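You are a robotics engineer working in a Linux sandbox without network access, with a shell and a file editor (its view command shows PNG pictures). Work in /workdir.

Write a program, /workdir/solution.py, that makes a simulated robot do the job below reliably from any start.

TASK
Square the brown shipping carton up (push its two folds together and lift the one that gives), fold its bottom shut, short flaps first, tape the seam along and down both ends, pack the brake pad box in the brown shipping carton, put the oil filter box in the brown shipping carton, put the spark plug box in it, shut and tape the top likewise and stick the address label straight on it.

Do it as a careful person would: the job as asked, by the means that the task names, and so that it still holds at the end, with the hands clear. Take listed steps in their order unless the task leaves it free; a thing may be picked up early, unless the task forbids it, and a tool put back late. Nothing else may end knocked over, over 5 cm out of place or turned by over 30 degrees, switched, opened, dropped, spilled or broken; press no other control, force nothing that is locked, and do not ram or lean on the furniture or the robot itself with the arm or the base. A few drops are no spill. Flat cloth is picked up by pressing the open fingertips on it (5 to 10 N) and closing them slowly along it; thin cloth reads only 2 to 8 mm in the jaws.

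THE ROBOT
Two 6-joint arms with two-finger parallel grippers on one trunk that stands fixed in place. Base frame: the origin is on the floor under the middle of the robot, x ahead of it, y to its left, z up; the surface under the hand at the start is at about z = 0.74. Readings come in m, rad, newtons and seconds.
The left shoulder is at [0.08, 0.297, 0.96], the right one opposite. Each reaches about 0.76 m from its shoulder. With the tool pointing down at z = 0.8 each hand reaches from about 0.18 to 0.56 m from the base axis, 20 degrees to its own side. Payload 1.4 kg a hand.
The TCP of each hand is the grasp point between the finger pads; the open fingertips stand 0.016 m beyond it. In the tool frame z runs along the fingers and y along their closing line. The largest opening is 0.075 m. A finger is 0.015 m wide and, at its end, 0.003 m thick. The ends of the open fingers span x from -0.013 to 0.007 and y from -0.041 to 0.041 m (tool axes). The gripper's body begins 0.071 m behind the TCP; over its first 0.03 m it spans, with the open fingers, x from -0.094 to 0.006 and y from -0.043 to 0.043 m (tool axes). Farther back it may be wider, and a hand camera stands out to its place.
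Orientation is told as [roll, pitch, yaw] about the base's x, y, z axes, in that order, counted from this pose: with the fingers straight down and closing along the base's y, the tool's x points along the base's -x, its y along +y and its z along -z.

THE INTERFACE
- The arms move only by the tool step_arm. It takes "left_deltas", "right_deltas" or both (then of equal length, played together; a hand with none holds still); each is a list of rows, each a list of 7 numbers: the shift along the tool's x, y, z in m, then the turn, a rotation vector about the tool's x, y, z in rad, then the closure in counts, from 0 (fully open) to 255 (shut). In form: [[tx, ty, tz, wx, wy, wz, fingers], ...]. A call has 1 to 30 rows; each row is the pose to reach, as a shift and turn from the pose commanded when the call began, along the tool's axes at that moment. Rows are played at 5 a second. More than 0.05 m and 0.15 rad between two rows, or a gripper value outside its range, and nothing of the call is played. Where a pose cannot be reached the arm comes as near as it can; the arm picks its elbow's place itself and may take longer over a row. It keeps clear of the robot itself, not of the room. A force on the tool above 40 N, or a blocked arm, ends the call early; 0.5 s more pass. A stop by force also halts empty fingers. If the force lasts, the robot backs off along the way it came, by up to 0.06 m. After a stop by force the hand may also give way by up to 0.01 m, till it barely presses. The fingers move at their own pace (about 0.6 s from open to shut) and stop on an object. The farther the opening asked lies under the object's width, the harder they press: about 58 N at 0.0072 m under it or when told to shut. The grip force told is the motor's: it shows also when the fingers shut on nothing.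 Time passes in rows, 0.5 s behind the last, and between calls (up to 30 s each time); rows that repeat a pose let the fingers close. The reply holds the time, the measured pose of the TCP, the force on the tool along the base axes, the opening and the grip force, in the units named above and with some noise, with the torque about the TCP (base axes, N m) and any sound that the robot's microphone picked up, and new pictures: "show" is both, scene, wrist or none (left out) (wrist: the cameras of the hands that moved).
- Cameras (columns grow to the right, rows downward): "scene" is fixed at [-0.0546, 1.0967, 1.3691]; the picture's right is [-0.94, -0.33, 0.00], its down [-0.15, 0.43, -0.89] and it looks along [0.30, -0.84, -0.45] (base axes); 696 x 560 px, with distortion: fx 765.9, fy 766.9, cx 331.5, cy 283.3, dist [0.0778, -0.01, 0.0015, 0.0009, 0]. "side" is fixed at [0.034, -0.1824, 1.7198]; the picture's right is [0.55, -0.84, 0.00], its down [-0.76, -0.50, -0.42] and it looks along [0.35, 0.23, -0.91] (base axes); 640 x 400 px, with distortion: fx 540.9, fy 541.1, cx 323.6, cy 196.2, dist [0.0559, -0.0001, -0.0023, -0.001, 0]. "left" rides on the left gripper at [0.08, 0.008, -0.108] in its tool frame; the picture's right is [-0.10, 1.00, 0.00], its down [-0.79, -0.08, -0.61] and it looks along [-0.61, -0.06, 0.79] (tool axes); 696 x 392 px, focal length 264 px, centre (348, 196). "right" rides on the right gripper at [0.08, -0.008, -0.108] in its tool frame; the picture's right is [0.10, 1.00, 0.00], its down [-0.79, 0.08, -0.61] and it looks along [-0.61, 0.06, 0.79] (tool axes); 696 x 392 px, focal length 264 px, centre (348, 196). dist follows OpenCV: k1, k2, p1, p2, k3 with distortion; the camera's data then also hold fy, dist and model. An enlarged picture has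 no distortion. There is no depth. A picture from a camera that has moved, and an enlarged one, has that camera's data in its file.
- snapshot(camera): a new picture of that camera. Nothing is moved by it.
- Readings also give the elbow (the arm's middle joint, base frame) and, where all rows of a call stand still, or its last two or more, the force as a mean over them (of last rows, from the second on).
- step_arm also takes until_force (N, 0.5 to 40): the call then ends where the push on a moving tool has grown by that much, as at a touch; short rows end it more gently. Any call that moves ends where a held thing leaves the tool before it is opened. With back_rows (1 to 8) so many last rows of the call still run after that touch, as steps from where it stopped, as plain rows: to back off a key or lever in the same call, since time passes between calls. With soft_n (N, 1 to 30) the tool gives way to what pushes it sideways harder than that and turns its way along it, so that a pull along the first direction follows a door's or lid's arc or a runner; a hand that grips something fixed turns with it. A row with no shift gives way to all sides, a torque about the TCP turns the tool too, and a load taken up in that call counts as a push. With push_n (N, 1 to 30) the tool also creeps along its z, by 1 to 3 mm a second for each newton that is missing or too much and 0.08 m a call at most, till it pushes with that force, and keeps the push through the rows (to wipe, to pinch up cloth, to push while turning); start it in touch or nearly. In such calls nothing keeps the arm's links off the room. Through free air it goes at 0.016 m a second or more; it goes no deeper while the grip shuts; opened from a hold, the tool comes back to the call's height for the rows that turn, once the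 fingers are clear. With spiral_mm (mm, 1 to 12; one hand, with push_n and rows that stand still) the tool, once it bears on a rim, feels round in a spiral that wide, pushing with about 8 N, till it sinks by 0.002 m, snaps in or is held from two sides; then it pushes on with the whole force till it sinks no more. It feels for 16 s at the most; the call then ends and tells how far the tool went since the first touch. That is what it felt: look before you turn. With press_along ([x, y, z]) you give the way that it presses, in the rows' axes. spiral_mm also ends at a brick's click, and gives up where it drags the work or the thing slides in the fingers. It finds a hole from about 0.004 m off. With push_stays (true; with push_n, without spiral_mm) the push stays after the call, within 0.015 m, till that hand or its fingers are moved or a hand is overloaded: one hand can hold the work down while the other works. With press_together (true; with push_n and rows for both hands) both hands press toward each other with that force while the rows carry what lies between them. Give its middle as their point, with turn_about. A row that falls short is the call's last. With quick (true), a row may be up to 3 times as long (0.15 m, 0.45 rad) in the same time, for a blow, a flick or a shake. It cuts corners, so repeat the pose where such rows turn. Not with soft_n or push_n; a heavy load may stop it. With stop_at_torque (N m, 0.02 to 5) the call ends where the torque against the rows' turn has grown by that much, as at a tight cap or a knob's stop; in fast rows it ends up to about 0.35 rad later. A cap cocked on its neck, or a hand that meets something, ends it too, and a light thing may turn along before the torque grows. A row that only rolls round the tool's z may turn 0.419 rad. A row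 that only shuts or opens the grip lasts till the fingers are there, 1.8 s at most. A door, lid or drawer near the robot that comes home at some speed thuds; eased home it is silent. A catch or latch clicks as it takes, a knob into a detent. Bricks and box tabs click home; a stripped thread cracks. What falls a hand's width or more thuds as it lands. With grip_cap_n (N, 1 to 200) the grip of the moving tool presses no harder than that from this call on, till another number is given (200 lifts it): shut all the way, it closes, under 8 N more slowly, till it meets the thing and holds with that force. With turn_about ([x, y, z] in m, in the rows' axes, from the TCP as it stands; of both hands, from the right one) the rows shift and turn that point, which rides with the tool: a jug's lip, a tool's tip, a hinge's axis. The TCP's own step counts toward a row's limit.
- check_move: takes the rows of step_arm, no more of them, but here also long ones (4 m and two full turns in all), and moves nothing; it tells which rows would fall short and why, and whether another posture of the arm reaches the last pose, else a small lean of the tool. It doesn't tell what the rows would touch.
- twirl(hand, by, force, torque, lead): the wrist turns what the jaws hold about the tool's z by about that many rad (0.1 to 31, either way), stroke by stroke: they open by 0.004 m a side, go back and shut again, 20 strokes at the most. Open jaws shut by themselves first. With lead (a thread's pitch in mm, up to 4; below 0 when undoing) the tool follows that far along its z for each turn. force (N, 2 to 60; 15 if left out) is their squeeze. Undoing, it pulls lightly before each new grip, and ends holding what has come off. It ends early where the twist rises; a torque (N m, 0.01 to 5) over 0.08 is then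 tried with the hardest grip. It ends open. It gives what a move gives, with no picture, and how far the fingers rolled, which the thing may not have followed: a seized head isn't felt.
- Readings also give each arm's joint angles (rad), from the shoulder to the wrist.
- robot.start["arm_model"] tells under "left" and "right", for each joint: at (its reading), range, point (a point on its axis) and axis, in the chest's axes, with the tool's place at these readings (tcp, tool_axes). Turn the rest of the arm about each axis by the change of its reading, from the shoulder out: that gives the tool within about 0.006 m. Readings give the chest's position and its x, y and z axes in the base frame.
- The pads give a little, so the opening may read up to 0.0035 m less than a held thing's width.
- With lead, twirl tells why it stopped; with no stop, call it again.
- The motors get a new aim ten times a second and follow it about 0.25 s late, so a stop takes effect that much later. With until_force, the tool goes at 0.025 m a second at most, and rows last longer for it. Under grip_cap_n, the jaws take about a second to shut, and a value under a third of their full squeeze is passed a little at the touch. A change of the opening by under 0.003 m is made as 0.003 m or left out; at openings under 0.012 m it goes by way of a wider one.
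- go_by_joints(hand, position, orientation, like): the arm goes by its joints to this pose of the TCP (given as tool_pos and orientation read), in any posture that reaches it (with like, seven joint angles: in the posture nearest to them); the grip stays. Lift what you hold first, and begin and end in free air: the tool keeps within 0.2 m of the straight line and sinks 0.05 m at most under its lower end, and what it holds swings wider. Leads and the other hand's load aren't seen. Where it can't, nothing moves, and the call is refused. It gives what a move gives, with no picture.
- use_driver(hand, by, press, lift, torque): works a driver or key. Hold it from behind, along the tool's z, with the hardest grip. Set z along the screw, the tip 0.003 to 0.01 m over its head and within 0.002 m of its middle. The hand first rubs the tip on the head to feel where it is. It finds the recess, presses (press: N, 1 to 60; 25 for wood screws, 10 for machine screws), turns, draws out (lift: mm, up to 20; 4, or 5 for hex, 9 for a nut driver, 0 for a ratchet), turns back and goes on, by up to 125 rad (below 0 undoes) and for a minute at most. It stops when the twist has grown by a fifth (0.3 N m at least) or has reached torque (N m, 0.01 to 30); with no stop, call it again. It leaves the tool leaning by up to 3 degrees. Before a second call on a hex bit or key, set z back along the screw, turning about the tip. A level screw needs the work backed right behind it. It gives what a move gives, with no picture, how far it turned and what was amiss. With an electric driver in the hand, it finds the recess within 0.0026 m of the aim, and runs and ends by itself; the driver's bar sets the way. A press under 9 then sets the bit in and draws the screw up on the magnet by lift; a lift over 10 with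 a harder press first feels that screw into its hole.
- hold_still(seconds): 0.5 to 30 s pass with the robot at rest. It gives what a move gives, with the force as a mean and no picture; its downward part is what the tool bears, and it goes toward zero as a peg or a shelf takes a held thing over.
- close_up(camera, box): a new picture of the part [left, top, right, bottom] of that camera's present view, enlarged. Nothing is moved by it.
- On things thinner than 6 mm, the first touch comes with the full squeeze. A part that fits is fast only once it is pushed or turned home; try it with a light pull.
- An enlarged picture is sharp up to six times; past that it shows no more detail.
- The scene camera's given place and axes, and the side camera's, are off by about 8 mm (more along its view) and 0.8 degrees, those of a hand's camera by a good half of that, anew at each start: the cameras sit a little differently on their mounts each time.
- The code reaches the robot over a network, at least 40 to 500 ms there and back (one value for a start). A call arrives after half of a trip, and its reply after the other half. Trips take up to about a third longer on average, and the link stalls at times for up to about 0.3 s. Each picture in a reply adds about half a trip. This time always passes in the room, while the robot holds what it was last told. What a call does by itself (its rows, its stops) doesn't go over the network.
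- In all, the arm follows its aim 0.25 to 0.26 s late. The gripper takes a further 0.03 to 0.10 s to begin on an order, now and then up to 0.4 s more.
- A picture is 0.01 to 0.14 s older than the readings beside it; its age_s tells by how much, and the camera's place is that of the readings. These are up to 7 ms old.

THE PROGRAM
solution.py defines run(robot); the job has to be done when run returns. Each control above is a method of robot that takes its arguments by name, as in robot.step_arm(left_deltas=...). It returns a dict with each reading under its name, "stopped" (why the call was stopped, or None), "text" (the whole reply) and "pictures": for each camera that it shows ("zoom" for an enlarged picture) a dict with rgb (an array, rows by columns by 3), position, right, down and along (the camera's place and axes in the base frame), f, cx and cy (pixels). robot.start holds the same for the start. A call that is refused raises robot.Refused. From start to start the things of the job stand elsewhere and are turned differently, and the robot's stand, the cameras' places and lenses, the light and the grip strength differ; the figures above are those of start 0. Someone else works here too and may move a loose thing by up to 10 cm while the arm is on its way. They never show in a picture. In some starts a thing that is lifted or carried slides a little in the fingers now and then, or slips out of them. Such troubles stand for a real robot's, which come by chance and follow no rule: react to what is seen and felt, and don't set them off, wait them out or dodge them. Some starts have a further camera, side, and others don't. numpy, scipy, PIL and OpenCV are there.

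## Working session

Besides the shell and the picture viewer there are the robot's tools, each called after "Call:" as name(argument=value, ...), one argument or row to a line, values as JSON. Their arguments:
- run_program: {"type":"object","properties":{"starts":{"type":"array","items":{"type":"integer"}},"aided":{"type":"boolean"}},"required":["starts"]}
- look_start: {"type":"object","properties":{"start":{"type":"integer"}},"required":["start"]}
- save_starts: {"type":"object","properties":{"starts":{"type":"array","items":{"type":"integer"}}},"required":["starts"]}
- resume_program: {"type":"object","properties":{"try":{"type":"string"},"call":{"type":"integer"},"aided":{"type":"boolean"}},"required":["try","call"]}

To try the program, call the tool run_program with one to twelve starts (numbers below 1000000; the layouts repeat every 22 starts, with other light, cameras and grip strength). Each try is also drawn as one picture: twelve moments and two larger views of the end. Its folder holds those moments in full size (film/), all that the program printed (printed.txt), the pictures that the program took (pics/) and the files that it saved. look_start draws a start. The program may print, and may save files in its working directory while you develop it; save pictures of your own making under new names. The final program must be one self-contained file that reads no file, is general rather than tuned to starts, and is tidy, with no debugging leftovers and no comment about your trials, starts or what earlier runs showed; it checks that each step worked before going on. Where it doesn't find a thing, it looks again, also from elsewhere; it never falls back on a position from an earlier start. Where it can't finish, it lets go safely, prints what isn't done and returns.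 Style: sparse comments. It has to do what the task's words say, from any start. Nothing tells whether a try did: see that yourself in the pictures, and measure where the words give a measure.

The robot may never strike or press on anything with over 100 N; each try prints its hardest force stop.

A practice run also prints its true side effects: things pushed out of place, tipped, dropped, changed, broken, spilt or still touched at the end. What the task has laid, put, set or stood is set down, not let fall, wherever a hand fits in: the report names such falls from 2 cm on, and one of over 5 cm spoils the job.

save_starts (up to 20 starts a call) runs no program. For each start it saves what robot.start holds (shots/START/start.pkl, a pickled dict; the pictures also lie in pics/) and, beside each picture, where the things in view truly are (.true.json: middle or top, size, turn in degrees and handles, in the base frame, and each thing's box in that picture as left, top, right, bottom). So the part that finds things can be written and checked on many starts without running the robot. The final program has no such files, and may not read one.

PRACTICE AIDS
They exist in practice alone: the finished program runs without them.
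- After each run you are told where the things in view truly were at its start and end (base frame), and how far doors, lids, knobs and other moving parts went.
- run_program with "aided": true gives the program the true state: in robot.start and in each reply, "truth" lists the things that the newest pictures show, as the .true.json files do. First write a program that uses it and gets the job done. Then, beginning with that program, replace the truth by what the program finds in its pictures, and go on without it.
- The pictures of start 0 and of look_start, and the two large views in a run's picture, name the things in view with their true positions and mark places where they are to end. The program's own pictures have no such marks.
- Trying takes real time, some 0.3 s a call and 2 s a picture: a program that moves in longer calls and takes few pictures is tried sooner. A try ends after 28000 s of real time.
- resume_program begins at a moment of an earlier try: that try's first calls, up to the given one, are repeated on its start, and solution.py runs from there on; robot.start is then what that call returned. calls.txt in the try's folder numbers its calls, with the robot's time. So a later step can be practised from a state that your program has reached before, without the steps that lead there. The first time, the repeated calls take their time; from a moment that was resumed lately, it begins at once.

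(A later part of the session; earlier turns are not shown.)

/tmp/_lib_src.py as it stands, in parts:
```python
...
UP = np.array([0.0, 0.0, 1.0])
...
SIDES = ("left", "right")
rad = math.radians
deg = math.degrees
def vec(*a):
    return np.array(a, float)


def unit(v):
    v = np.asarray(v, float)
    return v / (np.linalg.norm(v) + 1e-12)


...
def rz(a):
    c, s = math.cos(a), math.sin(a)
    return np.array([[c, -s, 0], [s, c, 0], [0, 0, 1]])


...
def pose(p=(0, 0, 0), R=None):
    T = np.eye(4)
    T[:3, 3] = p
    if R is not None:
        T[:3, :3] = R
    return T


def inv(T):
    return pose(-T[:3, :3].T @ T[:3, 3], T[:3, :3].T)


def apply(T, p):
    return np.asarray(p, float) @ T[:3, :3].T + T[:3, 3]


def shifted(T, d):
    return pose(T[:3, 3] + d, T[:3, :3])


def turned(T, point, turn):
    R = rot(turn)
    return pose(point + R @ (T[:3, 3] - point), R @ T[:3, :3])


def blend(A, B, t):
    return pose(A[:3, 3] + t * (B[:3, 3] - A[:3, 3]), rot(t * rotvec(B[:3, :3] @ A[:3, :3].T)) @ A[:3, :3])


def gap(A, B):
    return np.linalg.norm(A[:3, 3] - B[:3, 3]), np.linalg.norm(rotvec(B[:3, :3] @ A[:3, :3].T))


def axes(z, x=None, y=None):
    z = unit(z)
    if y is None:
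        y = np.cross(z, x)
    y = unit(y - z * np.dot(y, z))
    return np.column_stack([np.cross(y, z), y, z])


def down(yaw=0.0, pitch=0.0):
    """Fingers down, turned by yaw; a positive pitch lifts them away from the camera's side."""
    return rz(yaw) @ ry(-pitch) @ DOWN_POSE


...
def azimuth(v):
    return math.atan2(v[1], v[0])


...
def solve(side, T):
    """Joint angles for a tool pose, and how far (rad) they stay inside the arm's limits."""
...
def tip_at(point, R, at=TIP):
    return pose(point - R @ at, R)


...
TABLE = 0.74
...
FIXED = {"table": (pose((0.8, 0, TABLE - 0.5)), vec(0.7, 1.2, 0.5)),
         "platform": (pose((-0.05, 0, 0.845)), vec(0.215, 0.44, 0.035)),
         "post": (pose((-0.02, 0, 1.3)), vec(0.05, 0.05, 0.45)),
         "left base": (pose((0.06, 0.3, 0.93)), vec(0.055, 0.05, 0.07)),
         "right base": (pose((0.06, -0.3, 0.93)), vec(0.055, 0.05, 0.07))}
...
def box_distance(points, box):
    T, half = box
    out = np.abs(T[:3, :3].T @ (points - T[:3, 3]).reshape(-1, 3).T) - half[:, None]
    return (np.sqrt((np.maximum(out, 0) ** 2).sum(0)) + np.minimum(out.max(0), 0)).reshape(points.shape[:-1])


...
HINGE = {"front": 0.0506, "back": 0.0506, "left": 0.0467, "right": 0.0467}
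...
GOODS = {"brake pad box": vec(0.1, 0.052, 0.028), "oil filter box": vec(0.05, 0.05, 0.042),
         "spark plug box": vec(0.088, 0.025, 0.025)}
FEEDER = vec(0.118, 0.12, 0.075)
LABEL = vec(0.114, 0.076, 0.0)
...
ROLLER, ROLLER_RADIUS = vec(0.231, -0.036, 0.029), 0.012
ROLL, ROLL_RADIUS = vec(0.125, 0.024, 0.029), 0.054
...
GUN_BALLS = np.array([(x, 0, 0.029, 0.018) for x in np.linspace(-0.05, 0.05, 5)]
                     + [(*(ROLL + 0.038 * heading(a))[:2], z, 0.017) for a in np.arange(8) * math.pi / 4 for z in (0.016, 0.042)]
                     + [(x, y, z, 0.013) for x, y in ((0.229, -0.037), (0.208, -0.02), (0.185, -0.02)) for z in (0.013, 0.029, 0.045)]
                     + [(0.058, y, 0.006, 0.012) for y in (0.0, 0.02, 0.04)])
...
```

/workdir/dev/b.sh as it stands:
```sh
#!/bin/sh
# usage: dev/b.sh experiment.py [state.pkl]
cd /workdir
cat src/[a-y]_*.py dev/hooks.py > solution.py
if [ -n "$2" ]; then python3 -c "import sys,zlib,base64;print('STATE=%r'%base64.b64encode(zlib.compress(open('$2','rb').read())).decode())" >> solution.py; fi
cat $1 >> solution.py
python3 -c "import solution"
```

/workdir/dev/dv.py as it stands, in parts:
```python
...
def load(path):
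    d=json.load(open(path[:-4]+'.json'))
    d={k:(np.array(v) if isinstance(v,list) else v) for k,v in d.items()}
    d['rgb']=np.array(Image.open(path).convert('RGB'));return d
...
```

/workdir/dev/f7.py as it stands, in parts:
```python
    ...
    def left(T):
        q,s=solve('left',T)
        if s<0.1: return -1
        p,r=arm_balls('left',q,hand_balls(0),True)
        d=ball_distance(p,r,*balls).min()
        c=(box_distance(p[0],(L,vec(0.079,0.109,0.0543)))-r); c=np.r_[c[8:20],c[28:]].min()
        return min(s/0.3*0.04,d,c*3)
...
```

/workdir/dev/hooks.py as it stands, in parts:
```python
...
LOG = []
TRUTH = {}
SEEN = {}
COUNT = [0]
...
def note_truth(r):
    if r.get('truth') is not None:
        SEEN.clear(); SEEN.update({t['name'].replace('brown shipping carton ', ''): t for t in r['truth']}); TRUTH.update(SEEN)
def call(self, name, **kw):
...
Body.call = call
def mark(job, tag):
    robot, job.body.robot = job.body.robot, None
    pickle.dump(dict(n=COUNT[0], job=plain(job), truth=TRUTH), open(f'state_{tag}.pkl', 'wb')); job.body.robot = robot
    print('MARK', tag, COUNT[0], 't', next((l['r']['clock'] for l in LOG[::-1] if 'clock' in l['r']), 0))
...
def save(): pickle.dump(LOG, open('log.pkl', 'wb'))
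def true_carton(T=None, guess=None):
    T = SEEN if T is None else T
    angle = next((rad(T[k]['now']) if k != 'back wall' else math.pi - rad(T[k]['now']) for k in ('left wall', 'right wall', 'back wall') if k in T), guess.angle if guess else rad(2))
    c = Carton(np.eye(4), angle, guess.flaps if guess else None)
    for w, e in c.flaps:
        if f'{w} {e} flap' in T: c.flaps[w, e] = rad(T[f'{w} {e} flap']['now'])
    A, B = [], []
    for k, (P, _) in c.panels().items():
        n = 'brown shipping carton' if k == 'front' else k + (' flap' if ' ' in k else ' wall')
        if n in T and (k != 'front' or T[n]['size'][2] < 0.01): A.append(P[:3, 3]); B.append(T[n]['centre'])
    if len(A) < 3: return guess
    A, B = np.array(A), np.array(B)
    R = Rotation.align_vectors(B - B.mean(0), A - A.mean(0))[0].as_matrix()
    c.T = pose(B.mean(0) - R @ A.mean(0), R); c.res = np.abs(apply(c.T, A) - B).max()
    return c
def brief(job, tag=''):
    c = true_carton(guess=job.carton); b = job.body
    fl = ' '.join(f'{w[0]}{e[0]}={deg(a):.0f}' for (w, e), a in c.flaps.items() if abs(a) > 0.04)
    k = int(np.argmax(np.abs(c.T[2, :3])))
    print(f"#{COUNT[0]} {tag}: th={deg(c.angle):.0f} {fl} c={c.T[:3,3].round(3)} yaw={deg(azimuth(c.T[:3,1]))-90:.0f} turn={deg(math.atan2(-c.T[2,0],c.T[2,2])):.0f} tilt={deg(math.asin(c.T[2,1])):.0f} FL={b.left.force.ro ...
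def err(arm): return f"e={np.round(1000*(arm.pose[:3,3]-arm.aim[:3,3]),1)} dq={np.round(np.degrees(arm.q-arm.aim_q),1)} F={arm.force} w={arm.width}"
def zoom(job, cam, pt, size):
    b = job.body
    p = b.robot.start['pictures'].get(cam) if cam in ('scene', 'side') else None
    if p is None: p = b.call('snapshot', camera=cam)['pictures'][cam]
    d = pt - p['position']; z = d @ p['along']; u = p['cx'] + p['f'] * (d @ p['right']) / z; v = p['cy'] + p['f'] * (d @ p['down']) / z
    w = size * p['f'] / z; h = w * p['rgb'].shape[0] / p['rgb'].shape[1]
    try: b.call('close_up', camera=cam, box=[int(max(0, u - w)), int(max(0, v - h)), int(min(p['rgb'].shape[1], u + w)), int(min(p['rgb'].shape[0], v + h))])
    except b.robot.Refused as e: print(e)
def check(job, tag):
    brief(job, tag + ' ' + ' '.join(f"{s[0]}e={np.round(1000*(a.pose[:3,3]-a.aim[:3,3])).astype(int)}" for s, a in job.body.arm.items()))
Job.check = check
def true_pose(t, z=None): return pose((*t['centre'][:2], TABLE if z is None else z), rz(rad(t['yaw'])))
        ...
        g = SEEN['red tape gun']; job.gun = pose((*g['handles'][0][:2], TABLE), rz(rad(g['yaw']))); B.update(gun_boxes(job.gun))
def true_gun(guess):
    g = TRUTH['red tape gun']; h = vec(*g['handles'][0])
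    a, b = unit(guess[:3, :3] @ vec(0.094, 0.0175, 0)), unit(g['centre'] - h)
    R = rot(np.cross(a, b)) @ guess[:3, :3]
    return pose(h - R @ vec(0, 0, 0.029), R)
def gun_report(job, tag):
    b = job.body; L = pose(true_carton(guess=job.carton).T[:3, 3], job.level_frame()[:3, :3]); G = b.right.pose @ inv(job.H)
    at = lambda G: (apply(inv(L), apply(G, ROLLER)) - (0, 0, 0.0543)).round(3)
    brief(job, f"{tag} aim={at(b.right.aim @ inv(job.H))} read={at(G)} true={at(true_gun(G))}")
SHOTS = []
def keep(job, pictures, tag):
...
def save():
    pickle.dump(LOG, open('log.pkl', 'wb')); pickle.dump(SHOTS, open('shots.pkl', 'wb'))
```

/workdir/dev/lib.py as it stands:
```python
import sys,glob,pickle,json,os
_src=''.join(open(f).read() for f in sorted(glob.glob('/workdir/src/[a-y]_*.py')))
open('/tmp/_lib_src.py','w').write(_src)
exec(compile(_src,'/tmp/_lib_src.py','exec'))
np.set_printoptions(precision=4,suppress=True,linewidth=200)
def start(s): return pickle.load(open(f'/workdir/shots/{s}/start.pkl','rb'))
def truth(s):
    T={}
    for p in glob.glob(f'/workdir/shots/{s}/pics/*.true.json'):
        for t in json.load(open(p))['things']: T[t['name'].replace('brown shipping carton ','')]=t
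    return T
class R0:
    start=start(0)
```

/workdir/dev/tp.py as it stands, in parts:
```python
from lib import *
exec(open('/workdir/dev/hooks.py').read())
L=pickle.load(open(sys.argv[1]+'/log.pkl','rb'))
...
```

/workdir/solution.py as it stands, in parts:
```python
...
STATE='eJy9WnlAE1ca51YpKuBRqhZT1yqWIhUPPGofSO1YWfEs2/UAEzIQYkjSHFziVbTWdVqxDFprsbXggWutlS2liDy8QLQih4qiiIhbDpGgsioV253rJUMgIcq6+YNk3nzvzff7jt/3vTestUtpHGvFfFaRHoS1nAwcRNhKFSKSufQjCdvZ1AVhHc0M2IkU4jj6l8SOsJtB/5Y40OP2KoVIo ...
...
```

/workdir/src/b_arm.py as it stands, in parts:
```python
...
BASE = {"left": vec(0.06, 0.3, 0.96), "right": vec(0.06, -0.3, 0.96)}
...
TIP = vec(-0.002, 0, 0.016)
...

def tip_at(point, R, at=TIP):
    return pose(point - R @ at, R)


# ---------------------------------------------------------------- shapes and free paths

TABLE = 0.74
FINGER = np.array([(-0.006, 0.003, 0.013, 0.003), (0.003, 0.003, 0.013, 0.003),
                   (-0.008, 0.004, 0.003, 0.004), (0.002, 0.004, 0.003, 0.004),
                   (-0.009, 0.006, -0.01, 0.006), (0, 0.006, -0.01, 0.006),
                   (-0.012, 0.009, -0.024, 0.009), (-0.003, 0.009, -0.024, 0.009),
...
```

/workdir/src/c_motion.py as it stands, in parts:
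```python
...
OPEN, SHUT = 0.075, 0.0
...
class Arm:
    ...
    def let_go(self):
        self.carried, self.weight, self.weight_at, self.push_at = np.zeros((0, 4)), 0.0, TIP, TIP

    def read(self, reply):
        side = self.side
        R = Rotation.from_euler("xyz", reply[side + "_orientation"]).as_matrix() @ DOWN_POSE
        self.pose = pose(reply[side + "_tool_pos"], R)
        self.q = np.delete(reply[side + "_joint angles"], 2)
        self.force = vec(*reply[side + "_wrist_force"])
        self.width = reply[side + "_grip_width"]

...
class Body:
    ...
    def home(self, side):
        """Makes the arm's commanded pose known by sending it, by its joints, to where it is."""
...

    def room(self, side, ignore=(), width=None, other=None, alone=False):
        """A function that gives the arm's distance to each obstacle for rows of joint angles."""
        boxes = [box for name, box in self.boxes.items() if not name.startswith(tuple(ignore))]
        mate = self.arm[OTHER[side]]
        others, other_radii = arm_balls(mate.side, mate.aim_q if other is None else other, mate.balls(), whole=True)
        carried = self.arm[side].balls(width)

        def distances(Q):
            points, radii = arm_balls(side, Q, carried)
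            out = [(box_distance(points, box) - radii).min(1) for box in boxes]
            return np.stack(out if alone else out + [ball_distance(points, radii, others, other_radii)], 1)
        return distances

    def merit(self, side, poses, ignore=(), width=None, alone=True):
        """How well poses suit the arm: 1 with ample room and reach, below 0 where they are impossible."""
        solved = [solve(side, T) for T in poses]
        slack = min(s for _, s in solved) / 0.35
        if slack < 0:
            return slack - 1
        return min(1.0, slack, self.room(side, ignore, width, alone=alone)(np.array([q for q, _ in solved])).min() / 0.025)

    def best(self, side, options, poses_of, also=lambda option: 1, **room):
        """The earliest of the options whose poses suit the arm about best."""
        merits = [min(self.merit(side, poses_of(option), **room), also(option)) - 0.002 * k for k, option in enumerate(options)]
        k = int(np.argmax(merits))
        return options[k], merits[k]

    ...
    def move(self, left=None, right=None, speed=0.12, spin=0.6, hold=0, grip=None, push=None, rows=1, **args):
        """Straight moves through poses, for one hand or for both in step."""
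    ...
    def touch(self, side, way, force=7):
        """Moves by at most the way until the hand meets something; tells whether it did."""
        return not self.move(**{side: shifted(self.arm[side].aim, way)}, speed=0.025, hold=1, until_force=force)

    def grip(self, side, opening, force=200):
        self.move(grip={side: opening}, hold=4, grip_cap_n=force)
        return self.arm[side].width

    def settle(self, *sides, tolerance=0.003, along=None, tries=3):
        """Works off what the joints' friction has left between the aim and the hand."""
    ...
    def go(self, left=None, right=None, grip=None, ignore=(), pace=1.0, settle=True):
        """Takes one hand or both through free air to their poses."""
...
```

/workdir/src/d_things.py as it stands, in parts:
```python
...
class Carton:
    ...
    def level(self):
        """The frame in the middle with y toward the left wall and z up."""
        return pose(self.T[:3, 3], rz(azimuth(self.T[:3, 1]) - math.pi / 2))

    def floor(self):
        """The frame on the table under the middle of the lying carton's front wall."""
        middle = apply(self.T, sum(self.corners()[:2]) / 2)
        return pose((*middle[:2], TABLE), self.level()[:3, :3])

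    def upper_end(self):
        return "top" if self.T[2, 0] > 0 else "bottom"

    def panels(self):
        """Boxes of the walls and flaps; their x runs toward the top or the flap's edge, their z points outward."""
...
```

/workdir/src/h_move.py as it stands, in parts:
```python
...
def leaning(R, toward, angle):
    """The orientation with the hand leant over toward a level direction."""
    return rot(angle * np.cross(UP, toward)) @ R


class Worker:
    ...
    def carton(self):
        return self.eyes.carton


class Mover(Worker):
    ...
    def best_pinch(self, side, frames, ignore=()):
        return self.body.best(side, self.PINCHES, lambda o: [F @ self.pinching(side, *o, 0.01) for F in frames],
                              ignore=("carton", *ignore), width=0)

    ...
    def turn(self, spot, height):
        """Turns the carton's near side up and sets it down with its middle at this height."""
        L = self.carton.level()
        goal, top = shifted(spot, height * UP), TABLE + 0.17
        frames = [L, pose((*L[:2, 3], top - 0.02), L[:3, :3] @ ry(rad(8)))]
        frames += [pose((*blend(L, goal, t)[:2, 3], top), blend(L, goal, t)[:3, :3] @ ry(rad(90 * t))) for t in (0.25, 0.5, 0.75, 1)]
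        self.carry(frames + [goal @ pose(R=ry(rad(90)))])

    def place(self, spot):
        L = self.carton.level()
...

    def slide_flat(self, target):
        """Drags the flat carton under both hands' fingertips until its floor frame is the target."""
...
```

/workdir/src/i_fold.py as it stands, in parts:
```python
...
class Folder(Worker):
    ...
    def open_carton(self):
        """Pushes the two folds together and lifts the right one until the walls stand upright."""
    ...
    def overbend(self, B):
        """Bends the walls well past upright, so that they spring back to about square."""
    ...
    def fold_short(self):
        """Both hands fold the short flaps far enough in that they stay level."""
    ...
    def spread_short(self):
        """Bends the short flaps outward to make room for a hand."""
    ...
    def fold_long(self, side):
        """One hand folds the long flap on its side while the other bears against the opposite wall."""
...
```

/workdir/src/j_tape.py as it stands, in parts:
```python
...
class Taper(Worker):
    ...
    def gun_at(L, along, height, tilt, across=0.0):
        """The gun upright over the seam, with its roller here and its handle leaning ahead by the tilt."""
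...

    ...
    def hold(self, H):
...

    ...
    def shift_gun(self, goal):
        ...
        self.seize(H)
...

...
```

```bash
cd /workdir && cat > src/k_pack.py <<'EOF'


# ---------------------------------------------------------------- the goods

class Packer(Worker):
    # Where each box goes: across and along the carton, the hand's pitch in degrees, and the grip's offset from its middle.
    PLACES = {"brake pad box": (-0.029, 0.048, -15, 0.003), "oil filter box": (0.031, -0.004, 0, 0.0),
              "spark plug box": (-0.026, -0.054, 15, -0.015)}

    @staticmethod
    def grasps(name, pitches, offset=0.0):
        """Tool poses that take a box across its width, in its frame on the table."""
        size = GOODS[name]
        turns = range(4) if size[0] == size[1] else (0, 2)
        return [pose(R=rz(k * math.pi / 2)) @ tip_at(vec(offset, 0, max(0.011, size[2] - 0.02)), down(0, rad(pitch)))
                for pitch in pitches for k in turns]

    def packing_grasps(self, name):
        return self.grasps(name, self.PLACES[name][2:3], self.PLACES[name][3])

    def ease(self, side, name, T):
        return self.body.merit(side, [T, shifted(T, 0.06 * UP)], ("table", name), GOODS[name][1] + 0.025)

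    def pick(self, side, name, H):
        body, T, size = self.body, self.eyes.poses[name] @ H, GOODS[name]
        body.go(**{side: shifted(T, 0.06 * UP)}, grip={side: min(OPEN, size[1] + 0.025)})
        body.move(**{side: T}, speed=0.08, hold=1)
        print('width', body.grip(side, SHUT, 12))  # dev
        self.eyes.take(name)
        body.move(**{side: shifted(T, 0.08 * UP)})
        reach = (size[0] - size[1]) / 2
        body.arm[side].carried = np.array([(*apply(inv(H), (x, 0, size[2] / 2)), size[1] * 0.6) for x in (-reach, 0, reach)])

    def set_down(self, side, name, T):
        """Lowers the box until it stands, lets go and draws the fingers out."""
        body = self.body
        body.move(**{side: shifted(T, 0.012 * UP)}, speed=0.06)
        body.touch(side, -0.025 * UP)
        print('set down', body.arm[side].pose[:3, 3] - T[:3, 3])  # dev
        body.grip(side, GOODS[name][1] + 0.01)
        body.arm[side].let_go()
        body.move(**{side: body.arm[side].aim @ pose((0, 0, -0.045))}, speed=0.08)

    def shift_box(self, name, places):
        """Moves a box to the first of the places from which it can be packed."""
        T = self.eyes.poses[name]
        options = [(self.ease(side, name, T @ H), side, H) for side in SIDES for H in self.grasps(name, (0, 15, -15, 30, 45))]
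        options = sorted((o for o in options if o[0] > 0.1), key=lambda o: -round(o[0], 1))[:6]
        goals = [pose((*place, TABLE), rz(rad(yaw))) for place in places for yaw in range(-90, 90, 30)]
        later = [max(self.ease("left", name, P @ H) for H in self.packing_grasps(name)) for P in goals]
        plans = [(min(merit, self.ease(side, name, P @ F @ H), then, 0.6) - 0.001 * k, side, H, P @ F)
                 for merit, side, H in options for k, (P, then) in enumerate(zip(goals, later)) if then > 0.2
                 for F in (np.eye(4), pose(R=rz(math.pi)))]
        merit, side, H, P = max(plans, key=lambda plan: plan[0])
        print(name, merit, side, P[:3, 3])  # dev
        self.pick(side, name, H)
        self.body.go(**{side: shifted(P @ H, 0.05 * UP)})
        self.set_down(side, name, P @ H)
        self.eyes.put(name, P)

    def pack(self, name):
        body, L = self.body, self.carton.level()
        across, along, _, _ = self.PLACES[name]
        grasps = self.packing_grasps(name)
        H = max(grasps, key=lambda H: self.ease("left", name, self.eyes.poses[name] @ H))
        print(name, self.ease("left", name, self.eyes.poses[name] @ H))  # dev
        self.pick("left", name, H)

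        def inside(share, height):
            R = leaning(rz(rad(-90)), vec(-1, 0, 0), share * across * 4.5)
            return L @ pose((share * across, along, height - HINGE["left"]), R) @ grasps[0]
        body.go(left=inside(0.2, 0.2))
        body.move(left=inside(0.2, 0.085), speed=0.08)
        body.settle("left")
        body.move(left=inside(1, 0.05), speed=0.05)
        self.check('inside')
        self.set_down("left", name, inside(1, 0))
        body.move(left=[inside(0.2, 0.085), inside(0.2, 0.2)], speed=0.1)
        self.check('packed')
EOF
cat > src/l_label.py <<'EOF'


# ---------------------------------------------------------------- the label

class Labeller(Worker):
    THIRD, PINCHED = LABEL[0] / 3, 0.024

    @staticmethod
    def pointing(way, pitch, flip):
        """The hand pointing ahead and down with one finger over the other."""
        return axes(way * math.cos(pitch) - UP * math.sin(pitch), y=flip * UP)

    def taking(self, pitch, flip):
        """Poses in front of the label's free end, round it, holding it, and away with it."""
        R, crease = self.pointing(vec(1, 0, 0), pitch, flip), vec(-0.026 - self.THIRD / 2, 0, FEEDER[2])
        held = crease - self.PINCHED * R[:, 2]
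        points = [crease - (self.PINCHED + 0.028, 0, 0), crease - (self.PINCHED, 0, 0), held, held + (-0.02, 0, 0.04), held + (-0.02, 0, 0.12)]
        return [self.eyes.poses["feeder"] @ tip_at(p, R) for p in points]

    def laying(self, M, pitch, flip):
        """Poses that land the label's hanging end and then lay it flat round the middle of the frame."""
        R = self.pointing(vec(1, 0, 0), pitch, flip)
        points = [vec(LABEL[0] / 2 - 2 * self.THIRD * math.cos(a), 0, 2 * self.THIRD * math.sin(a)) - self.PINCHED * R[:, 2]
                  for a in np.linspace(pitch + rad(17), 0, 5)]
        return [M @ tip_at(p, R) for p in [points[0] + 0.03 * UP] + points]

    def best_way(self, L):
        body = self.body
        places = [L @ pose((across, 0, LID), rz(rad(yaw))) for yaw in (-90, 90) for across in (-0.032, 0.032)]
        plans = []
        for flip in (1, -1):
            take = body.best("right", np.radians([30, 38, 46, 54, 62]), lambda p: self.taking(p, flip), ignore=("feeder",), width=0.035)
            lay = body.best("right", [(M, rad(p)) for p in (38, 30, 46) for M in places], lambda o: self.laying(*o, flip), ignore=("carton",), width=0.012)
            plans.append((min(take[1], lay[1]), flip, take[0], *lay[0]))
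        return max(plans, key=lambda plan: plan[0])

    def stick(self):
        body = self.body
        merit, flip, pitch, M, lay_pitch = self.best_way(self.carton.level())
        print('label', merit, flip, deg(pitch), deg(lay_pitch), M[:3, 0])  # dev
        before, around, holding, *away = self.taking(pitch, flip)
        body.go(right=before, grip={"right": 0.035})
        body.move(right=around, speed=0.03, hold=1)
        body.move(right=holding, grip={"right": SHUT}, rows=3, hold=4)
        body.move(right=away, speed=0.05)
        body.right.carried = np.array([(0, -flip * 0.015, 0.07, 0.045)])
        over, *lowering = self.laying(M, lay_pitch, flip)
        body.go(right=over, ignore=())
        body.move(right=lowering, speed=0.03, hold=1)
        body.right.let_go()
        self.check('laid')
        spots = [apply(M, (k * self.THIRD, side * 0.018, 0)) for k in (0, 1, -1) for side in (1, -1)]
        options = [leaning(down(rad(yaw), rad(pitch)), M[:3, 0], rad(lean)) for lean in (20, 0, 35) for yaw in (-40, -90, 0) for pitch in (15, 35)]
        R, merit = body.best("left", options, lambda R: [tip_at(p + 0.02 * UP, R) for p in spots[:4]], ignore=("carton",), width=0, alone=False)
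        print('press', merit)  # dev
        body.go(left=tip_at(spots[0] + 0.03 * UP, R), grip={"left": SHUT})
        for k, spot in enumerate(spots):
            body.move(left=tip_at(spot + 0.015 * UP, R))
            body.move(left=tip_at(spot, R), push={"left": -6 * UP}, speed=0.03, hold=2)
            if k == 1:
                body.grip("right", 0.012)
                body.move(right=shifted(body.right.aim, -0.035 * M[:3, 0] + 0.005 * UP), speed=0.03)
                body.move(right=shifted(body.right.aim, -0.05 * M[:3, 0] + 0.06 * UP))
            body.move(left=tip_at(spot + 0.015 * UP, R), push={"left": STILL})
        self.check('stuck')
EOF
cat > src/y_job.py <<'EOF'


# ---------------------------------------------------------------- the job

class Job:
    REST = {"left": pose((0.3, 0.36, 1.0), down(rad(-45), 0.1)), "right": pose((0.3, -0.4, 1.0), down(rad(40), 0.1))}

    def __init__(self, robot):
        self.body = Body(robot)
        self.eyes = Eyes(self.body)
        self.mover, self.folder, self.taper, self.packer, self.labeller = (
            kind(self.body, self.eyes) for kind in (Mover, Folder, Taper, Packer, Labeller))

    def rest(self):
        self.body.go(**self.REST, grip=dict.fromkeys(SIDES, OPEN), settle=False)

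    def on_table(self, points):
        """How far the points stay inside the table's edges."""
        local = apply(inv(self.eyes.poses["table"]), points)
        return min(local[:, 0].min(), 0.6 - np.abs(local[:, 1]).max())

    def suits_taping(self, spot):
        body, taper, loose = self.body, self.taper, ("carton", "gun", *GOODS)
        merit = self.on_table(apply(spot, [(x, y, 0) for x in (-0.08, 0.08) for y in (-0.11, 0.11)])) / 0.02
        for height in (0.127, 0.054):
            L = shifted(spot, height * UP)
            way = [taper.gun_at(L, *row[:3]) @ taper.GRASP for row in ((-0.15, -0.047, 0), taper.NEAR_HALF[0], taper.FAR_END[-1], taper.CUT[-1])]
            taper.hold(taper.GRASP)
            merit = min(merit, body.merit("right", way, loose, 0.022))
            body.right.let_go()
            if merit < 0:
                break
            merit = min(merit, body.merit("left", [L @ taper.HOLD], loose), max(body.merit("left", [L @ A], loose, 0) for A in taper.ANCHORS[:9]),
                        *(self.mover.best_pinch(side, [L, pose(apply(self.turn_spot, height * UP))], loose)[1] for side in SIDES))
        return merit

    def plan(self):
        eyes, body = self.eyes, self.body
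        x = max(0.38, min(eyes.carton.floor()[0, 3] + 0.02, 0.5))
        feeder = eyes.poses["feeder"]
        self.flat_spot = pose((x, 0.02 if feeder[0, 3] > x + 0.2 else max(0.02, feeder[1, 3] + 0.415), TABLE))
        self.turn_spot = pose((x, 0.02, TABLE))
        spots = [pose((x, y, TABLE), rz(rad(yaw))) for yaw in (55, 48, 62) for y in (-0.06, -0.03, -0.09, 0) for x in (0.44, 0.41, 0.47, 0.38, 0.5)]
        merits = [min(0.8, self.suits_taping(spot)) - 0.001 * k for k, spot in enumerate(spots)]
        self.tape_spot = spots[int(np.argmax(merits))]
        print('tape spot', self.tape_spot[:3, 3], deg(azimuth(self.tape_spot[:3, 0])), max(merits))  # dev
        self.gun_home = G = eyes.poses["gun"]
        shifts = sorted(itertools.product(np.arange(-0.2, 0.01, 0.04), np.arange(-0.06, 0.1, 0.03)), key=np.linalg.norm)
        stations = [pose(apply(G, ROLL * (1, 1, 0)) + (*shift, 0), rz(rad(yaw))) @ pose(-ROLL * (1, 1, 0)) for shift in shifts for yaw in (35, 25, 45, 55)]

        def clear(S):
            balls = apply(S, GUN_BALLS[:, :3])
            return min(self.on_table(balls[5:]) / 0.02, (box_distance(balls, body.boxes["feeder"]) - GUN_BALLS[:, 3]).min() / 0.025)
        self.gun_station, merit = body.best("right", stations, lambda S: [shifted(S @ Taper.GRASP, z * UP) for z in (0, 0.08)],
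                                            lambda S: min(0.6, clear(S)), ignore=("gun", "table"))
        print('station', self.gun_station[:3, 3], deg(azimuth(self.gun_station[:3, 0])), merit)  # dev

    def make_room(self):
        eyes, B, target = self.eyes, self.eyes.carton.floor(), self.flat_spot
        zones = [(blend(B, target, t) @ pose((0, -0.075, 0)), vec(0.137, 0.19, 1)) for t in (0.3, 0.6, 1)]
        zones += [(target @ pose((0, 0.1, 0)), vec(0.137, 0.09, 1)), (self.tape_spot, vec(0.12, 0.17, 1))]
        for name in GOODS:
            T, half = self.body.boxes[name]
            outline = apply(T, half * np.array(list(itertools.product((-1, 0, 1), (-1, 1), (0,)))))
            easy = max(self.packer.ease("left", name, eyes.poses[name] @ H) for H in self.packer.packing_grasps(name)) > 0.3
            if not easy or min(box_distance(outline, zone).min() for zone in zones) < 0:
                grid = np.array([(x, y, TABLE) for x in np.arange(target[0, 3] - 0.04, 0.66, 0.03) for y in np.arange(0.1, target[1, 3] + 0.4, 0.03)])
                clear = np.min([box_distance(grid, zone) for zone in zones]
                               + [box_distance(grid, self.body.boxes[other]) - 0.03 for other in GOODS if other != name], 0)
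                grid = grid[clear > np.linalg.norm(half[:2]) + 0.005]
                self.packer.shift_box(name, grid[np.argsort(np.linalg.norm(grid[:, :2] - (0.42, 0.3), axis=1))][:8, :2])
        if (np.array(gap(B, target)) > (0.015, 0.08)).any():
            self.mover.slide_flat(target)

    def square(self):
        self.eyes.look()
        self.folder.overbend(self.folder.open_carton())
        self.eyes.look()

    def turn_over(self, *heights):
        for height in heights:
            self.mover.turn(self.turn_spot, height)
            self.eyes.look()

    def shut(self):
        self.folder.fold_short()
        self.eyes.look()
        self.mover.place(self.tape_spot)
        self.eyes.look()
        for side in SIDES:
            self.folder.fold_long(side)
            self.eyes.look()

    def tape(self):
        self.taper.tape()
        self.taper.lay(self.gun_station)
        self.eyes.look()
EOF
python3 - <<'EOF'
s=open('/workdir/dev/hooks.py').read()
a=s.index('def mark(job, tag):'); b=s.index('def true_carton')
s=s[:a]+'''JOB = []
def mark(_, tag):
    job = JOB[0]
    if any(m[0] == tag for m in MARKS): tag += '2'
    MARKS.append((tag, COUNT[0]))
    keep = lambda o, drop: {k: plain(v) for k, v in vars(o).items() if k not in drop}
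    state = dict(n=COUNT[0], truth=TRUTH, marks=MARKS, arms={s: keep(a, ()) for s, a in job.body.arm.items()}, body=keep(job.body, ('robot', 'arm', 'left', 'right')),
                 eyes=job.eyes.state(), job=keep(job, ('body', 'eyes', *WORKERS)), **{w: keep(getattr(job, w), ('body', 'eyes')) for w in WORKERS})
    pickle.dump(state, open(f'state_{tag}.pkl', 'wb'))
    print('MARK', tag, COUNT[0], 't', next((l['r']['clock'] for l in LOG[::-1] if 'clock' in l['r']), 0))
MARKS = []
WORKERS = ('mover', 'folder', 'taper', 'packer', 'labeller')
def plain(o):
    if type(o).__module__ == Body.__module__ and not isinstance(o, type): return {'@': type(o).__name__, 'v': {k: plain(v) for k, v in vars(o).items()}}
    if isinstance(o, dict): return {k: plain(v) for k, v in o.items()}
    if isinstance(o, list): return [plain(v) for v in o]
    return o
def unplain(d):
    if isinstance(d, dict) and '@' in d:
        o = object.__new__(globals()[d['@']]); vars(o).update({k: unplain(v) for k, v in d['v'].items()}); return o
    if isinstance(d, dict): return {k: unplain(v) for k, v in d.items()}
    if isinstance(d, list): return [unplain(v) for v in d]
    return d
def restore(job, d):
    COUNT[0] = d['n']; TRUTH.update(d['truth']); MARKS[:] = d['marks']
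    for s in SIDES: vars(job.body.arm[s]).update(unplain(d['arms'][s]))
    vars(job.body).update(unplain(d['body'])); vars(job).update(unplain(d['job'])); job.eyes.restore(d['eyes'])
    for w in WORKERS: vars(getattr(job, w)).update(unplain(d[w]))
def begin(robot):
    job = Job(robot); JOB[:] = [job]
    if 'STATE' in globals():
        import zlib
        restore(job, pickle.loads(zlib.decompress(base64.b64decode(STATE))))
    note_truth(robot.start)
    return job
'''+s[b:]
a=s.index('def brief(job'); b=s.index('def err(arm)')
s=s[:a]+'''def brief(job, tag=''):
    job = JOB[0]; c = true_carton(guess=job.eyes.carton); b = job.body
    fl = ' '.join(f'{w[0]}{e[0]}={deg(a):.0f}' for (w, e), a in c.flaps.items() if abs(a) > 0.04 and (e == c.upper_end() or abs(deg(a) - 90) > 2.5))
    print(f"#{COUNT[0]} {tag}: th={deg(c.angle):.0f} {fl} c={(1000*c.T[:3,3]).round().astype(int)} yaw={deg(azimuth(c.T[:3,1]))-90:.0f} turn={deg(math.atan2(-c.T[2,0],c.T[2,2])):.0f} tilt={deg(math.asin(c.T[2,1])):.0f} FL={b.left.force.round().astype(int)} FR={b.right.force.round().astype(int)}")
'''+s[b:]
a=s.index('Job.check = check'); b=s.index('def true_gun')
s=s[:a]+'''Worker.check = Job.check = check
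Worker.mark = Job.mark = mark
def true_pose(t, z=None): return pose((*t['centre'][:2], TABLE if z is None else z), rz(rad(t['yaw'])))
class TruthEyes:
    def __init__(self, body): self.body, self.poses, self.carton, self.gone = body, {}, None, []
    def state(self): return plain({k: v for k, v in vars(self).items() if k != 'body'})
    def restore(self, d): vars(self).update(unplain(d))
    def survey(self):
        self.look('scene', 'left', 'right')
        self.body.go(right=pose((0.36, -0.45, 0.98), down(rad(-10), 0.1))); self.look('right')
        self.body.go(right=pose((0.4, -0.28, 0.98), down(rad(20), 0.5))); self.look('right')
        self.poses['table'] = pose((self.carton.floor()[0, 3] - 0.17, -0.1, TABLE))
    def look(self, *cams):
        for c in cams or ('scene',):
            keep(self, self.body.call('snapshot', camera=c)['pictures'], 'look')
            self.carton = true_carton(guess=self.carton)
            for n in GOODS:
                if n in SEEN and n not in self.gone: self.poses[n] = true_pose(SEEN[n])
            if 'label feeder' in SEEN: self.poses['feeder'] = true_pose(SEEN['label feeder']) @ pose(R=rz(math.pi / 2))
            if 'leaflet' in SEEN: self.poses['leaflet'] = true_pose(SEEN['leaflet']) @ pose(R=rz(math.pi / 2)) @ pose((-0.0965, 0, 0))
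            if 'red tape gun' in SEEN and 'gun' not in self.gone:
                g = SEEN['red tape gun']; self.poses['gun'] = pose((*g['handles'][0][:2], TABLE), rz(rad(g['yaw'])))
        self.note()
    def note(self):
        B = dict(FIXED)
        B.update({'carton ' + n: b for n, b in self.carton.panels().items()})
        for n, T in self.poses.items():
            if n in GOODS: B[n] = (T @ pose((0, 0, GOODS[n][2] / 2)), GOODS[n] / 2)
            elif n != 'table': B.update(dict(gun=gun_boxes, feeder=feeder_boxes, leaflet=leaflet_boxes)[n](T))
        self.body.boxes = B
    def take(self, n): self.poses.pop(n); self.gone.append(n); self.note()
    def put(self, n, T): self.poses[n] = T; self.gone.remove(n); self.note()
    def gun_in_hand(self, H):
        self.look('right'); P = self.body.right.pose
        return inv(true_gun(P @ inv(H))) @ P
if 'Eyes' not in globals(): Eyes = TruthEyes
'''+s[b:]
a=s.index('def gun_report'); b=s.index('SHOTS = []')
s=s[:a]+'''def gun_report(taper, tag):
    b = taper.body; L = pose(true_carton(guess=taper.carton).T[:3, 3], taper.carton.level()[:3, :3]); G = b.right.pose @ inv(taper.H)
    at = lambda G: (1000 * (apply(inv(L), apply(G, ROLLER)) - (0, 0, 0.0543))).round().astype(int)
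    brief(taper, f"{tag} read={at(G)} true={at(true_gun(G))}")
Worker.gun_report = gun_report
'''+s[b:]
open('/workdir/dev/hooks.py','w').write(s)
EOF
cat > dev/y1.py <<'EOF'
def run(robot):
    job = begin(robot); body = job.body
    try:
        for s in SIDES: body.home(s)
        job.eyes.survey(); job.plan()
        job.taper.shift_gun(job.gun_station); job.eyes.look('right')
        job.make_room(); job.rest(); job.mark('room')
        job.square(); job.mark('square')
        job.turn_over(0.127); job.mark('turned')
        job.shut(); job.mark('shut')
        job.tape(); job.mark('taped')
        L = job.eyes.carton.level()
        zoom(job, 'scene', apply(L, (0, 0.05, 0.03)), 0.16)
        body.go(right=pose(apply(L, (-0.12, -0.26, 0.1)), down(rad(55 + 55), 0.2))); job.eyes.look('right')
    finally: save()
EOF
cat > dev/fake.py <<'EOF'
"""Offline stand-in: arms follow their aims exactly."""
from lib import *
import lib, time
exec(open('/workdir/dev/hooks.py').read())
CLOCK=[0.0]
def fake_call(self, name, **kw):
    COUNT[0]+=1
    n=max([len(kw.get(s+'_deltas',[])) for s in SIDES]); CLOCK[0]+=n/5+0.8
    for a in self.arm.values():
        a.pose=a.aim.copy(); a.q=a.aim_q.copy(); a.width=max(a.opening,0.022 if 'grip_cap_n' in kw else 0)
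        if solve(a.side,a.aim)[1]<0 and not getattr(a,'warned',0)==COUNT[0]-1: print('  !! unreachable',a.side,a.aim[:3,3],round(solve(a.side,a.aim)[1],2))
        if solve(a.side,a.aim)[1]<0: a.warned=COUNT[0]
    return {'stopped':None,'pictures':{}}
Body.call=fake_call
def fake_touch(self, side, way, force=7):
    self.move(**{side: shifted(self.arm[side].aim, 0.55*way)}); return True
Body.touch=fake_touch
Worker.check=Job.check=Worker.mark=Job.mark=Worker.gun_report=lambda job,tag:None
def fresh(s):
    T=pickle.load(open(glob.glob(f'/workdir/runs/03[34]_start{s}/shots.pkl')[0],'rb'))[-1]['truth']
    class R: start=lib.start(s)
    job=Job(R); JOB[:]=[job]; e=job.eyes=TruthEyes(job.body)
    for w in WORKERS: getattr(job,w).eyes=e
    SEEN.clear(); SEEN.update(T); e.look(); SEEN.clear()
    e.poses['table']=pose((e.carton.floor()[0,3]-0.17,-0.1,TABLE)); e.gun_in_hand=lambda H:H
    return job
def resume(path):
    job=Job(R0); JOB[:]=[job]; restore(job,pickle.load(open(path,'rb'))); return job
def pretend(job):
    """Makes the carton model follow what the steps would do."""
    f=job.folder; c=lambda:job.eyes.carton
    def after(name,effect):
        g=getattr(f,name)
        def h(*a): r=g(*a); effect(*a); job.eyes.note(); return r
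        setattr(f,name,h)
    def sq(B): c().T=B@pose((0,0,0.079)); c().angle=rad(88)
    after('overbend',sq)
    after('fold_short',lambda:c().flaps.update({(w,c().upper_end()):rad(90) for w in SIDES}))
    after('spread_short',lambda:c().flaps.update({(w,c().upper_end()):rad(-40) for w in SIDES}))
    after('fold_long',lambda side:c().flaps.update({(('back' if (c().T[:3,2]@c().level()[:3,0]>0)==(side=='left') else 'front'),c().upper_end()):rad(50)}))
    g=job.taper.hold_flaps
    def h(L): g(L); c().flaps.update({(w,c().upper_end()):rad(90) for w in HINGE}); job.eyes.note()
    job.taper.hold_flaps=h
EOF
cat > dev/k3.py <<'EOF'
from fake import *
for s in map(int,sys.argv[1:]):
    print('=====',s); job=fresh(s); pretend(job); t=time.time(); CLOCK[0]=0
    job.plan(); print('plan',time.time()-t)
    job.taper.shift_gun(job.gun_station); job.make_room(); job.rest(); job.square(); job.turn_over(0.127); job.shut(); job.tape()
    job.mover.place(job.turn_spot); job.turn_over(0.079,0.054); job.folder.spread_short(); job.rest()
    for n in GOODS: job.packer.pack(n)
    job.shut(); job.tape(); job.taper.shift_gun(job.gun_home); job.labeller.stick(); job.rest()
    print('clock',CLOCK,time.time()-t)
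EOF
cd dev && python3 k3.py 13 2>&1 | tail -50
```

```text
===== 13
Traceback (most recent call last):
  File "/workdir/dev/k3.py", line 3, in <module>
    print('=====',s); job=fresh(s); pretend(job); t=time.time(); CLOCK[0]=0
                          ~~~~~^^^
  File "/workdir/dev/fake.py", line 22, in fresh
    job=Job(R); JOB[:]=[job]; e=job.eyes=TruthEyes(job.body)
  File "/tmp/_lib_src.py", line 1365, in __init__
    self.eyes = Eyes(self.body)
                ^^^^
NameError: name 'Eyes' is not defined. Did you mean: 'bytes'?
```

```bash
cd /workdir/dev && sed -i "s|exec(open('/workdir/dev/hooks.py').read())|exec(open('/workdir/dev/hooks.py').read(), vars(lib))\nfrom lib import *|" fake.py && python3 k3.py 13 2>&1 | tail -50
```

```text
width 0.022
set down [ 0.      0.     -0.0018]
oil filter box 0.6 left [0.34 0.37 0.74]
width 0.022
set down [ 0.      0.     -0.0018]
{'left': ((45, 65), np.float64(0.38203696520837527)), 'right': ((38, 65), np.float64(0.41645914502962517))}
{'left': ((38, 25), 0.99), 'right': ((38, 55), np.float64(0.9560131924194325))}
left [-0.4686 -0.604  -0.6447] 0.962 [ 0.866  0.    -0.5  ] 0.998
right [ 0.5736  0.     -0.8192] 1.0 [-0.4686 -0.604  -0.6447] 0.962
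width 0.0
anchor 0.996 [-0.7647 -0.4415 -0.4695]
{'left': ((38, 25), 0.99), 'right': ((38, 55), np.float64(0.9560131924194325))}
{'left': ((52, 65), np.float64(0.4929230962631568)), 'right': ((52, 65), np.float64(0.7539915559708407))}
{'left': ((45, 65), np.float64(0.38203696520837527)), 'right': ((38, 65), np.float64(0.4051879599881779))}
brake pad box 1.0
width 0.022
  !! unreachable left [0.3749 0.0628 0.9743] -0.29
set down [ 0.      0.     -0.0018]
  !! unreachable left [0.3749 0.0628 0.9743] -0.29
oil filter box 1.0
width 0.022
  !! unreachable left [0.3851 0.018  0.9853] -0.17
set down [ 0.      0.     -0.0018]
  !! unreachable left [0.3851 0.018  0.9853] -0.17
spark plug box -0.30298654114219375
width 0.022
set down [ 0.      0.     -0.0018]
{'left': ((38, 15), np.float64(0.9093740118358823)), 'right': ((38, 45), 0.8672494471034364)}
left [-0.4686 -0.604  -0.6447] 0.962 [ 0.8192  0.     -0.5736] 0.99
right [ 0.5736  0.     -0.8192] 1.0 [-0.4686 -0.604  -0.6447] 0.962
width 0.0
anchor 1.0 [-0.7647 -0.4415 -0.4695]
shift gun 0.996
width 0.0
label 0.07032007642062511 -1 62.0 46.0 [ 0.7431 -0.6691  0.    ]
press -0.8825214874613666
  !! unreachable right [0.3193 0.0329 0.9421] -0.42
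Traceback (most recent call last):
  File "/workdir/dev/k3.py", line 8, in <module>
    job.shut(); job.tape(); job.taper.shift_gun(job.gun_home); job.labeller.stick(); job.rest()
                                                                                     ~~~~~~~~^^
  File "/tmp/_lib_src.py", line 1370, in rest
    self.body.go(**self.REST, grip=dict.fromkeys(SIDES, OPEN), settle=False)
    ~~~~~~~~~~~~^^^^^^^^^^^^^^^^^^^^^^^^^^^^^^^^^^^^^^^^^^^^^^^^^^^^^^^^^^^^
  File "/tmp/_lib_src.py", line 477, in go
    if all(self.follow(part, pace) for part in self.plan(goals, ignore)):
                                               ~~~~~~~~~^^^^^^^^^^^^^^^
  File "/tmp/_lib_src.py", line 496, in plan
    raise Failed("no free path for the arms")
lib.Failed: no free path for the arms
```

```bash
cd /workdir && python3 - <<'EOF'
s=open('src/b_arm.py').read()
s=s.replace('''def tip_at(point, R, at=TIP):
    return pose(point - R @ at, R)
''','''def tip_at(point, R, at=TIP):
    return pose(point - R @ at, R)


def eased(side, T):
    """The pose, leant toward the shoulder just enough for the wrist to reach it."""
    axis = np.cross(UP, unit((BASE[side] - T[:3, 3]) * (1, 1, 0)))
    options = [turned(T, T[:3, 3], angle * axis) for angle in np.arange(0, 0.6, 0.05)]
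    return max(options, key=lambda P: min(solve(side, P)[1], 0.1))
''')
open('src/b_arm.py','w').write(s)
s=open('src/k_pack.py').read()
s=s.replace('''            return L @ pose((share * across, along, height - HINGE["left"]), R) @ grasps[0]
        body.go(left=inside(0.2, 0.2))
        body.move(left=inside(0.2, 0.085), speed=0.08)''','''            return eased("left", L @ pose((share * across, along, height - HINGE["left"]), R) @ grasps[0])
        body.go(left=inside(0.2, 0.2))
        body.move(left=[inside(0.2, 0.14), inside(0.2, 0.085)], speed=0.08)''')
s=s.replace("[inside(0.2, 0.085), inside(0.2, 0.2)]","[inside(0.2, height) for height in (0.085, 0.14, 0.2)]")
open('src/k_pack.py','w').write(s)
s=open('src/l_label.py').read()
a=s.index('    def best_way'); b=s.index('        body.go(right=before')
s=s[:a]+'''    def stick(self):
        body, L = self.body, self.carton.level()
        M = L @ pose((-0.032, 0, LID), rz(rad(90)))
        pitch, m1 = body.best("right", np.radians([30, 38, 46, 54, 62]), self.taking, ignore=("feeder",), width=0.035)
        lay_pitch, m2 = body.best("right", np.radians([38, 30, 46]), lambda p: self.laying(M, p), ignore=("carton",), width=0.012)
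        print('label', deg(pitch), m1, deg(lay_pitch), m2)  # dev
        before, around, holding, *away = self.taking(pitch)
'''+s[b:]
s=s.replace('''    def pointing(way, pitch, flip):''','''    def pointing(pitch):''').replace("axes(way * math.cos(pitch) - UP * math.sin(pitch), y=flip * UP)","axes(vec(math.cos(pitch), 0, -math.sin(pitch)), y=UP)")
s=s.replace("self.pointing(vec(1, 0, 0), pitch, flip)","self.pointing(pitch)").replace("pitch, flip)","pitch)").replace("-flip * 0.015","-0.015").replace(", ignore=())",")")
open('src/l_label.py','w').write(s)
s=open('src/y_job.py').read()
s=s.replace('''        for name in GOODS:
            T, half = self.body.boxes[name]''','''        for name in GOODS:
            self.body.boxes["standing carton"] = shifted(self.turn_spot, 0.15 * UP), vec(0.08, 0.165, 0.02)
            T, half = self.body.boxes[name]''')
open('src/y_job.py','w').write(s)
EOF
sed -n 22,52p src/k_pack.py
```

```text
        return self.body.merit(side, [T, shifted(T, 0.06 * UP)], ("table", name), GOODS[name][1] + 0.025)

    def pick(self, side, name, H):
        body, T, size = self.body, self.eyes.poses[name] @ H, GOODS[name]
        body.go(**{side: shifted(T, 0.06 * UP)}, grip={side: min(OPEN, size[1] + 0.025)})
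        body.move(**{side: T}, speed=0.08, hold=1)
        print('width', body.grip(side, SHUT, 12))  # dev
        self.eyes.take(name)
        body.move(**{side: shifted(T, 0.08 * UP)})
        reach = (size[0] - size[1]) / 2
        body.arm[side].carried = np.array([(*apply(inv(H), (x, 0, size[2] / 2)), size[1] * 0.6) for x in (-reach, 0, reach)])

    def set_down(self, side, name, T):
        """Lowers the box until it stands, lets go and draws the fingers out."""
        body = self.body
        body.move(**{side: shifted(T, 0.012 * UP)}, speed=0.06)
        body.touch(side, -0.025 * UP)
        print('set down', body.arm[side].pose[:3, 3] - T[:3, 3])  # dev
        body.grip(side, GOODS[name][1] + 0.01)
        body.arm[side].let_go()
        body.move(**{side: body.arm[side].aim @ pose((0, 0, -0.045))}, speed=0.08)

    def shift_box(self, name, places):
        """Moves a box to the first of the places from which it can be packed."""
        T = self.eyes.poses[name]
        options = [(self.ease(side, name, T @ H), side, H) for side in SIDES for H in self.grasps(name, (0, 15, -15, 30, 45))]
        options = sorted((o for o in options if o[0] > 0.1), key=lambda o: -round(o[0], 1))[:6]
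        goals = [pose((*place, TABLE), rz(rad(yaw))) for place in places for yaw in range(-90, 90, 30)]
        later = [max(self.ease("left", name, P @ H) for H in self.packing_grasps(name)) for P in goals]
        plans = [(min(merit, self.ease(side, name, P @ F @ H), then, 0.6) - 0.001 * k, side, H, P @ F)
                 for merit, side, H in options for k, (P, then) in enumerate(zip(goals, later)) if then > 0.2
```

```bash
cd /workdir && python3 - <<'EOF'
s=open('src/y_job.py').read()
s=s.replace('''            self.body.boxes["standing carton"] = shifted(self.turn_spot, 0.15 * UP), vec(0.08, 0.165, 0.02)
''','')
s=s.replace('''max(self.packer.ease("left", name, eyes.poses[name] @ H) for H in self.packer.packing_grasps(name)) > 0.3''','''self.packer.handy(name, eyes.poses[name], self.turn_spot) > 0.3''')
s=s.replace("[:8, :2])","[:8, :2], self.turn_spot)")
open('src/y_job.py','w').write(s)
s=open('src/k_pack.py').read()
s=s.replace('''    def pick(self''','''    def handy(self, name, P, spot):
        """How well the left hand could take the box here once the open carton stands on the spot."""
        carton = shifted(spot, 0.15 * UP), vec(0.08, 0.165, 0.02)
        return max(self.body.merit("left", [P @ H, shifted(P @ H, 0.06 * UP)], ("table", "carton", name), OPEN, extra=[carton])
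                   for H in self.packing_grasps(name))

    def pick(self''')
s=s.replace("def shift_box(self, name, places):","def shift_box(self, name, places, spot):")
s=s.replace('''[max(self.ease("left", name, P @ H) for H in self.packing_grasps(name)) for P in goals]''','''[self.handy(name, P, spot) for P in goals]''')
open('src/k_pack.py','w').write(s)
s=open('src/c_motion.py').read()
s=s.replace("other=None, alone=False):","other=None, alone=False, extra=()):").replace("if not name.startswith(tuple(ignore))]","if not name.startswith(tuple(ignore))] + list(extra)")
s=s.replace("width=None, alone=True):","width=None, alone=True, extra=()):").replace("alone=alone)(","alone=alone, extra=extra)(")
open('src/c_motion.py','w').write(s)
s=open('dev/k3.py').read()
s=s.replace("job.labeller.stick()","job.mover.place(job.turn_spot); job.labeller.stick()")
open('dev/k3.py','w').write(s)
EOF
cd dev && python3 k3.py 13 2>&1 | grep -v '^width\|^set down\|^{\|^left\|^right'; cd .. && sh dev/b.sh dev/y1.py
```

```text
===== 13
tape spot [ 0.44 -0.03  0.74] 48.00000000000001 0.775
station [ 0.4144 -0.6714  0.74  ] 25.0 0.59
plan 1.6196882724761963
shift gun 0.996
brake pad box 0.5873179849375815 left [0.49 0.37 0.74]
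oil filter box 0.6 left [0.34 0.37 0.74]
spark plug box 0.599 left [0.58 0.25 0.74]
anchor 0.996 [-0.7647 -0.4415 -0.4695]
brake pad box 1.0
oil filter box 1.0
spark plug box 0.8295842040153095
anchor 1.0 [-0.7647 -0.4415 -0.4695]
shift gun 0.996
Traceback (most recent call last):
  File "/workdir/dev/k3.py", line 8, in <module>
    job.shut(); job.tape(); job.taper.shift_gun(job.gun_home); job.mover.place(job.turn_spot); job.labeller.stick(); job.rest()
                                                               ~~~~~~~~~~~~~~~^^^^^^^^^^^^^^^
  File "/tmp/_lib_src.py", line 949, in place
    self.carry([L] + [shifted(blend(L, goal, t), 0.018 * UP) for t in (0, 0.25, 0.5, 0.75, 1)] + [goal])
    ~~~~~~~~~~^^^^^^^^^^^^^^^^^^^^^^^^^^^^^^^^^^^^^^^^^^^^^^^^^^^^^^^^^^^^^^^^^^^^^^^^^^^^^^^^^^^^^^^^^^
  File "/tmp/_lib_src.py", line 923, in carry
    body.go(**{side: T[0] for side, T in hands([L], 0.025).items()}, grip=FISTS)
    ~~~~~~~^^^^^^^^^^^^^^^^^^^^^^^^^^^^^^^^^^^^^^^^^^^^^^^^^^^^^^^^^^^^^^^^^^^^^
  File "/tmp/_lib_src.py", line 484, in go
    if all(self.follow(part, pace) for part in self.plan(goals, ignore)):
                                               ~~~~~~~~~^^^^^^^^^^^^^^^
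  File "/tmp/_lib_src.py", line 503, in plan
    raise Failed("no free path for the arms")
lib.Failed: no free path for the arms
```

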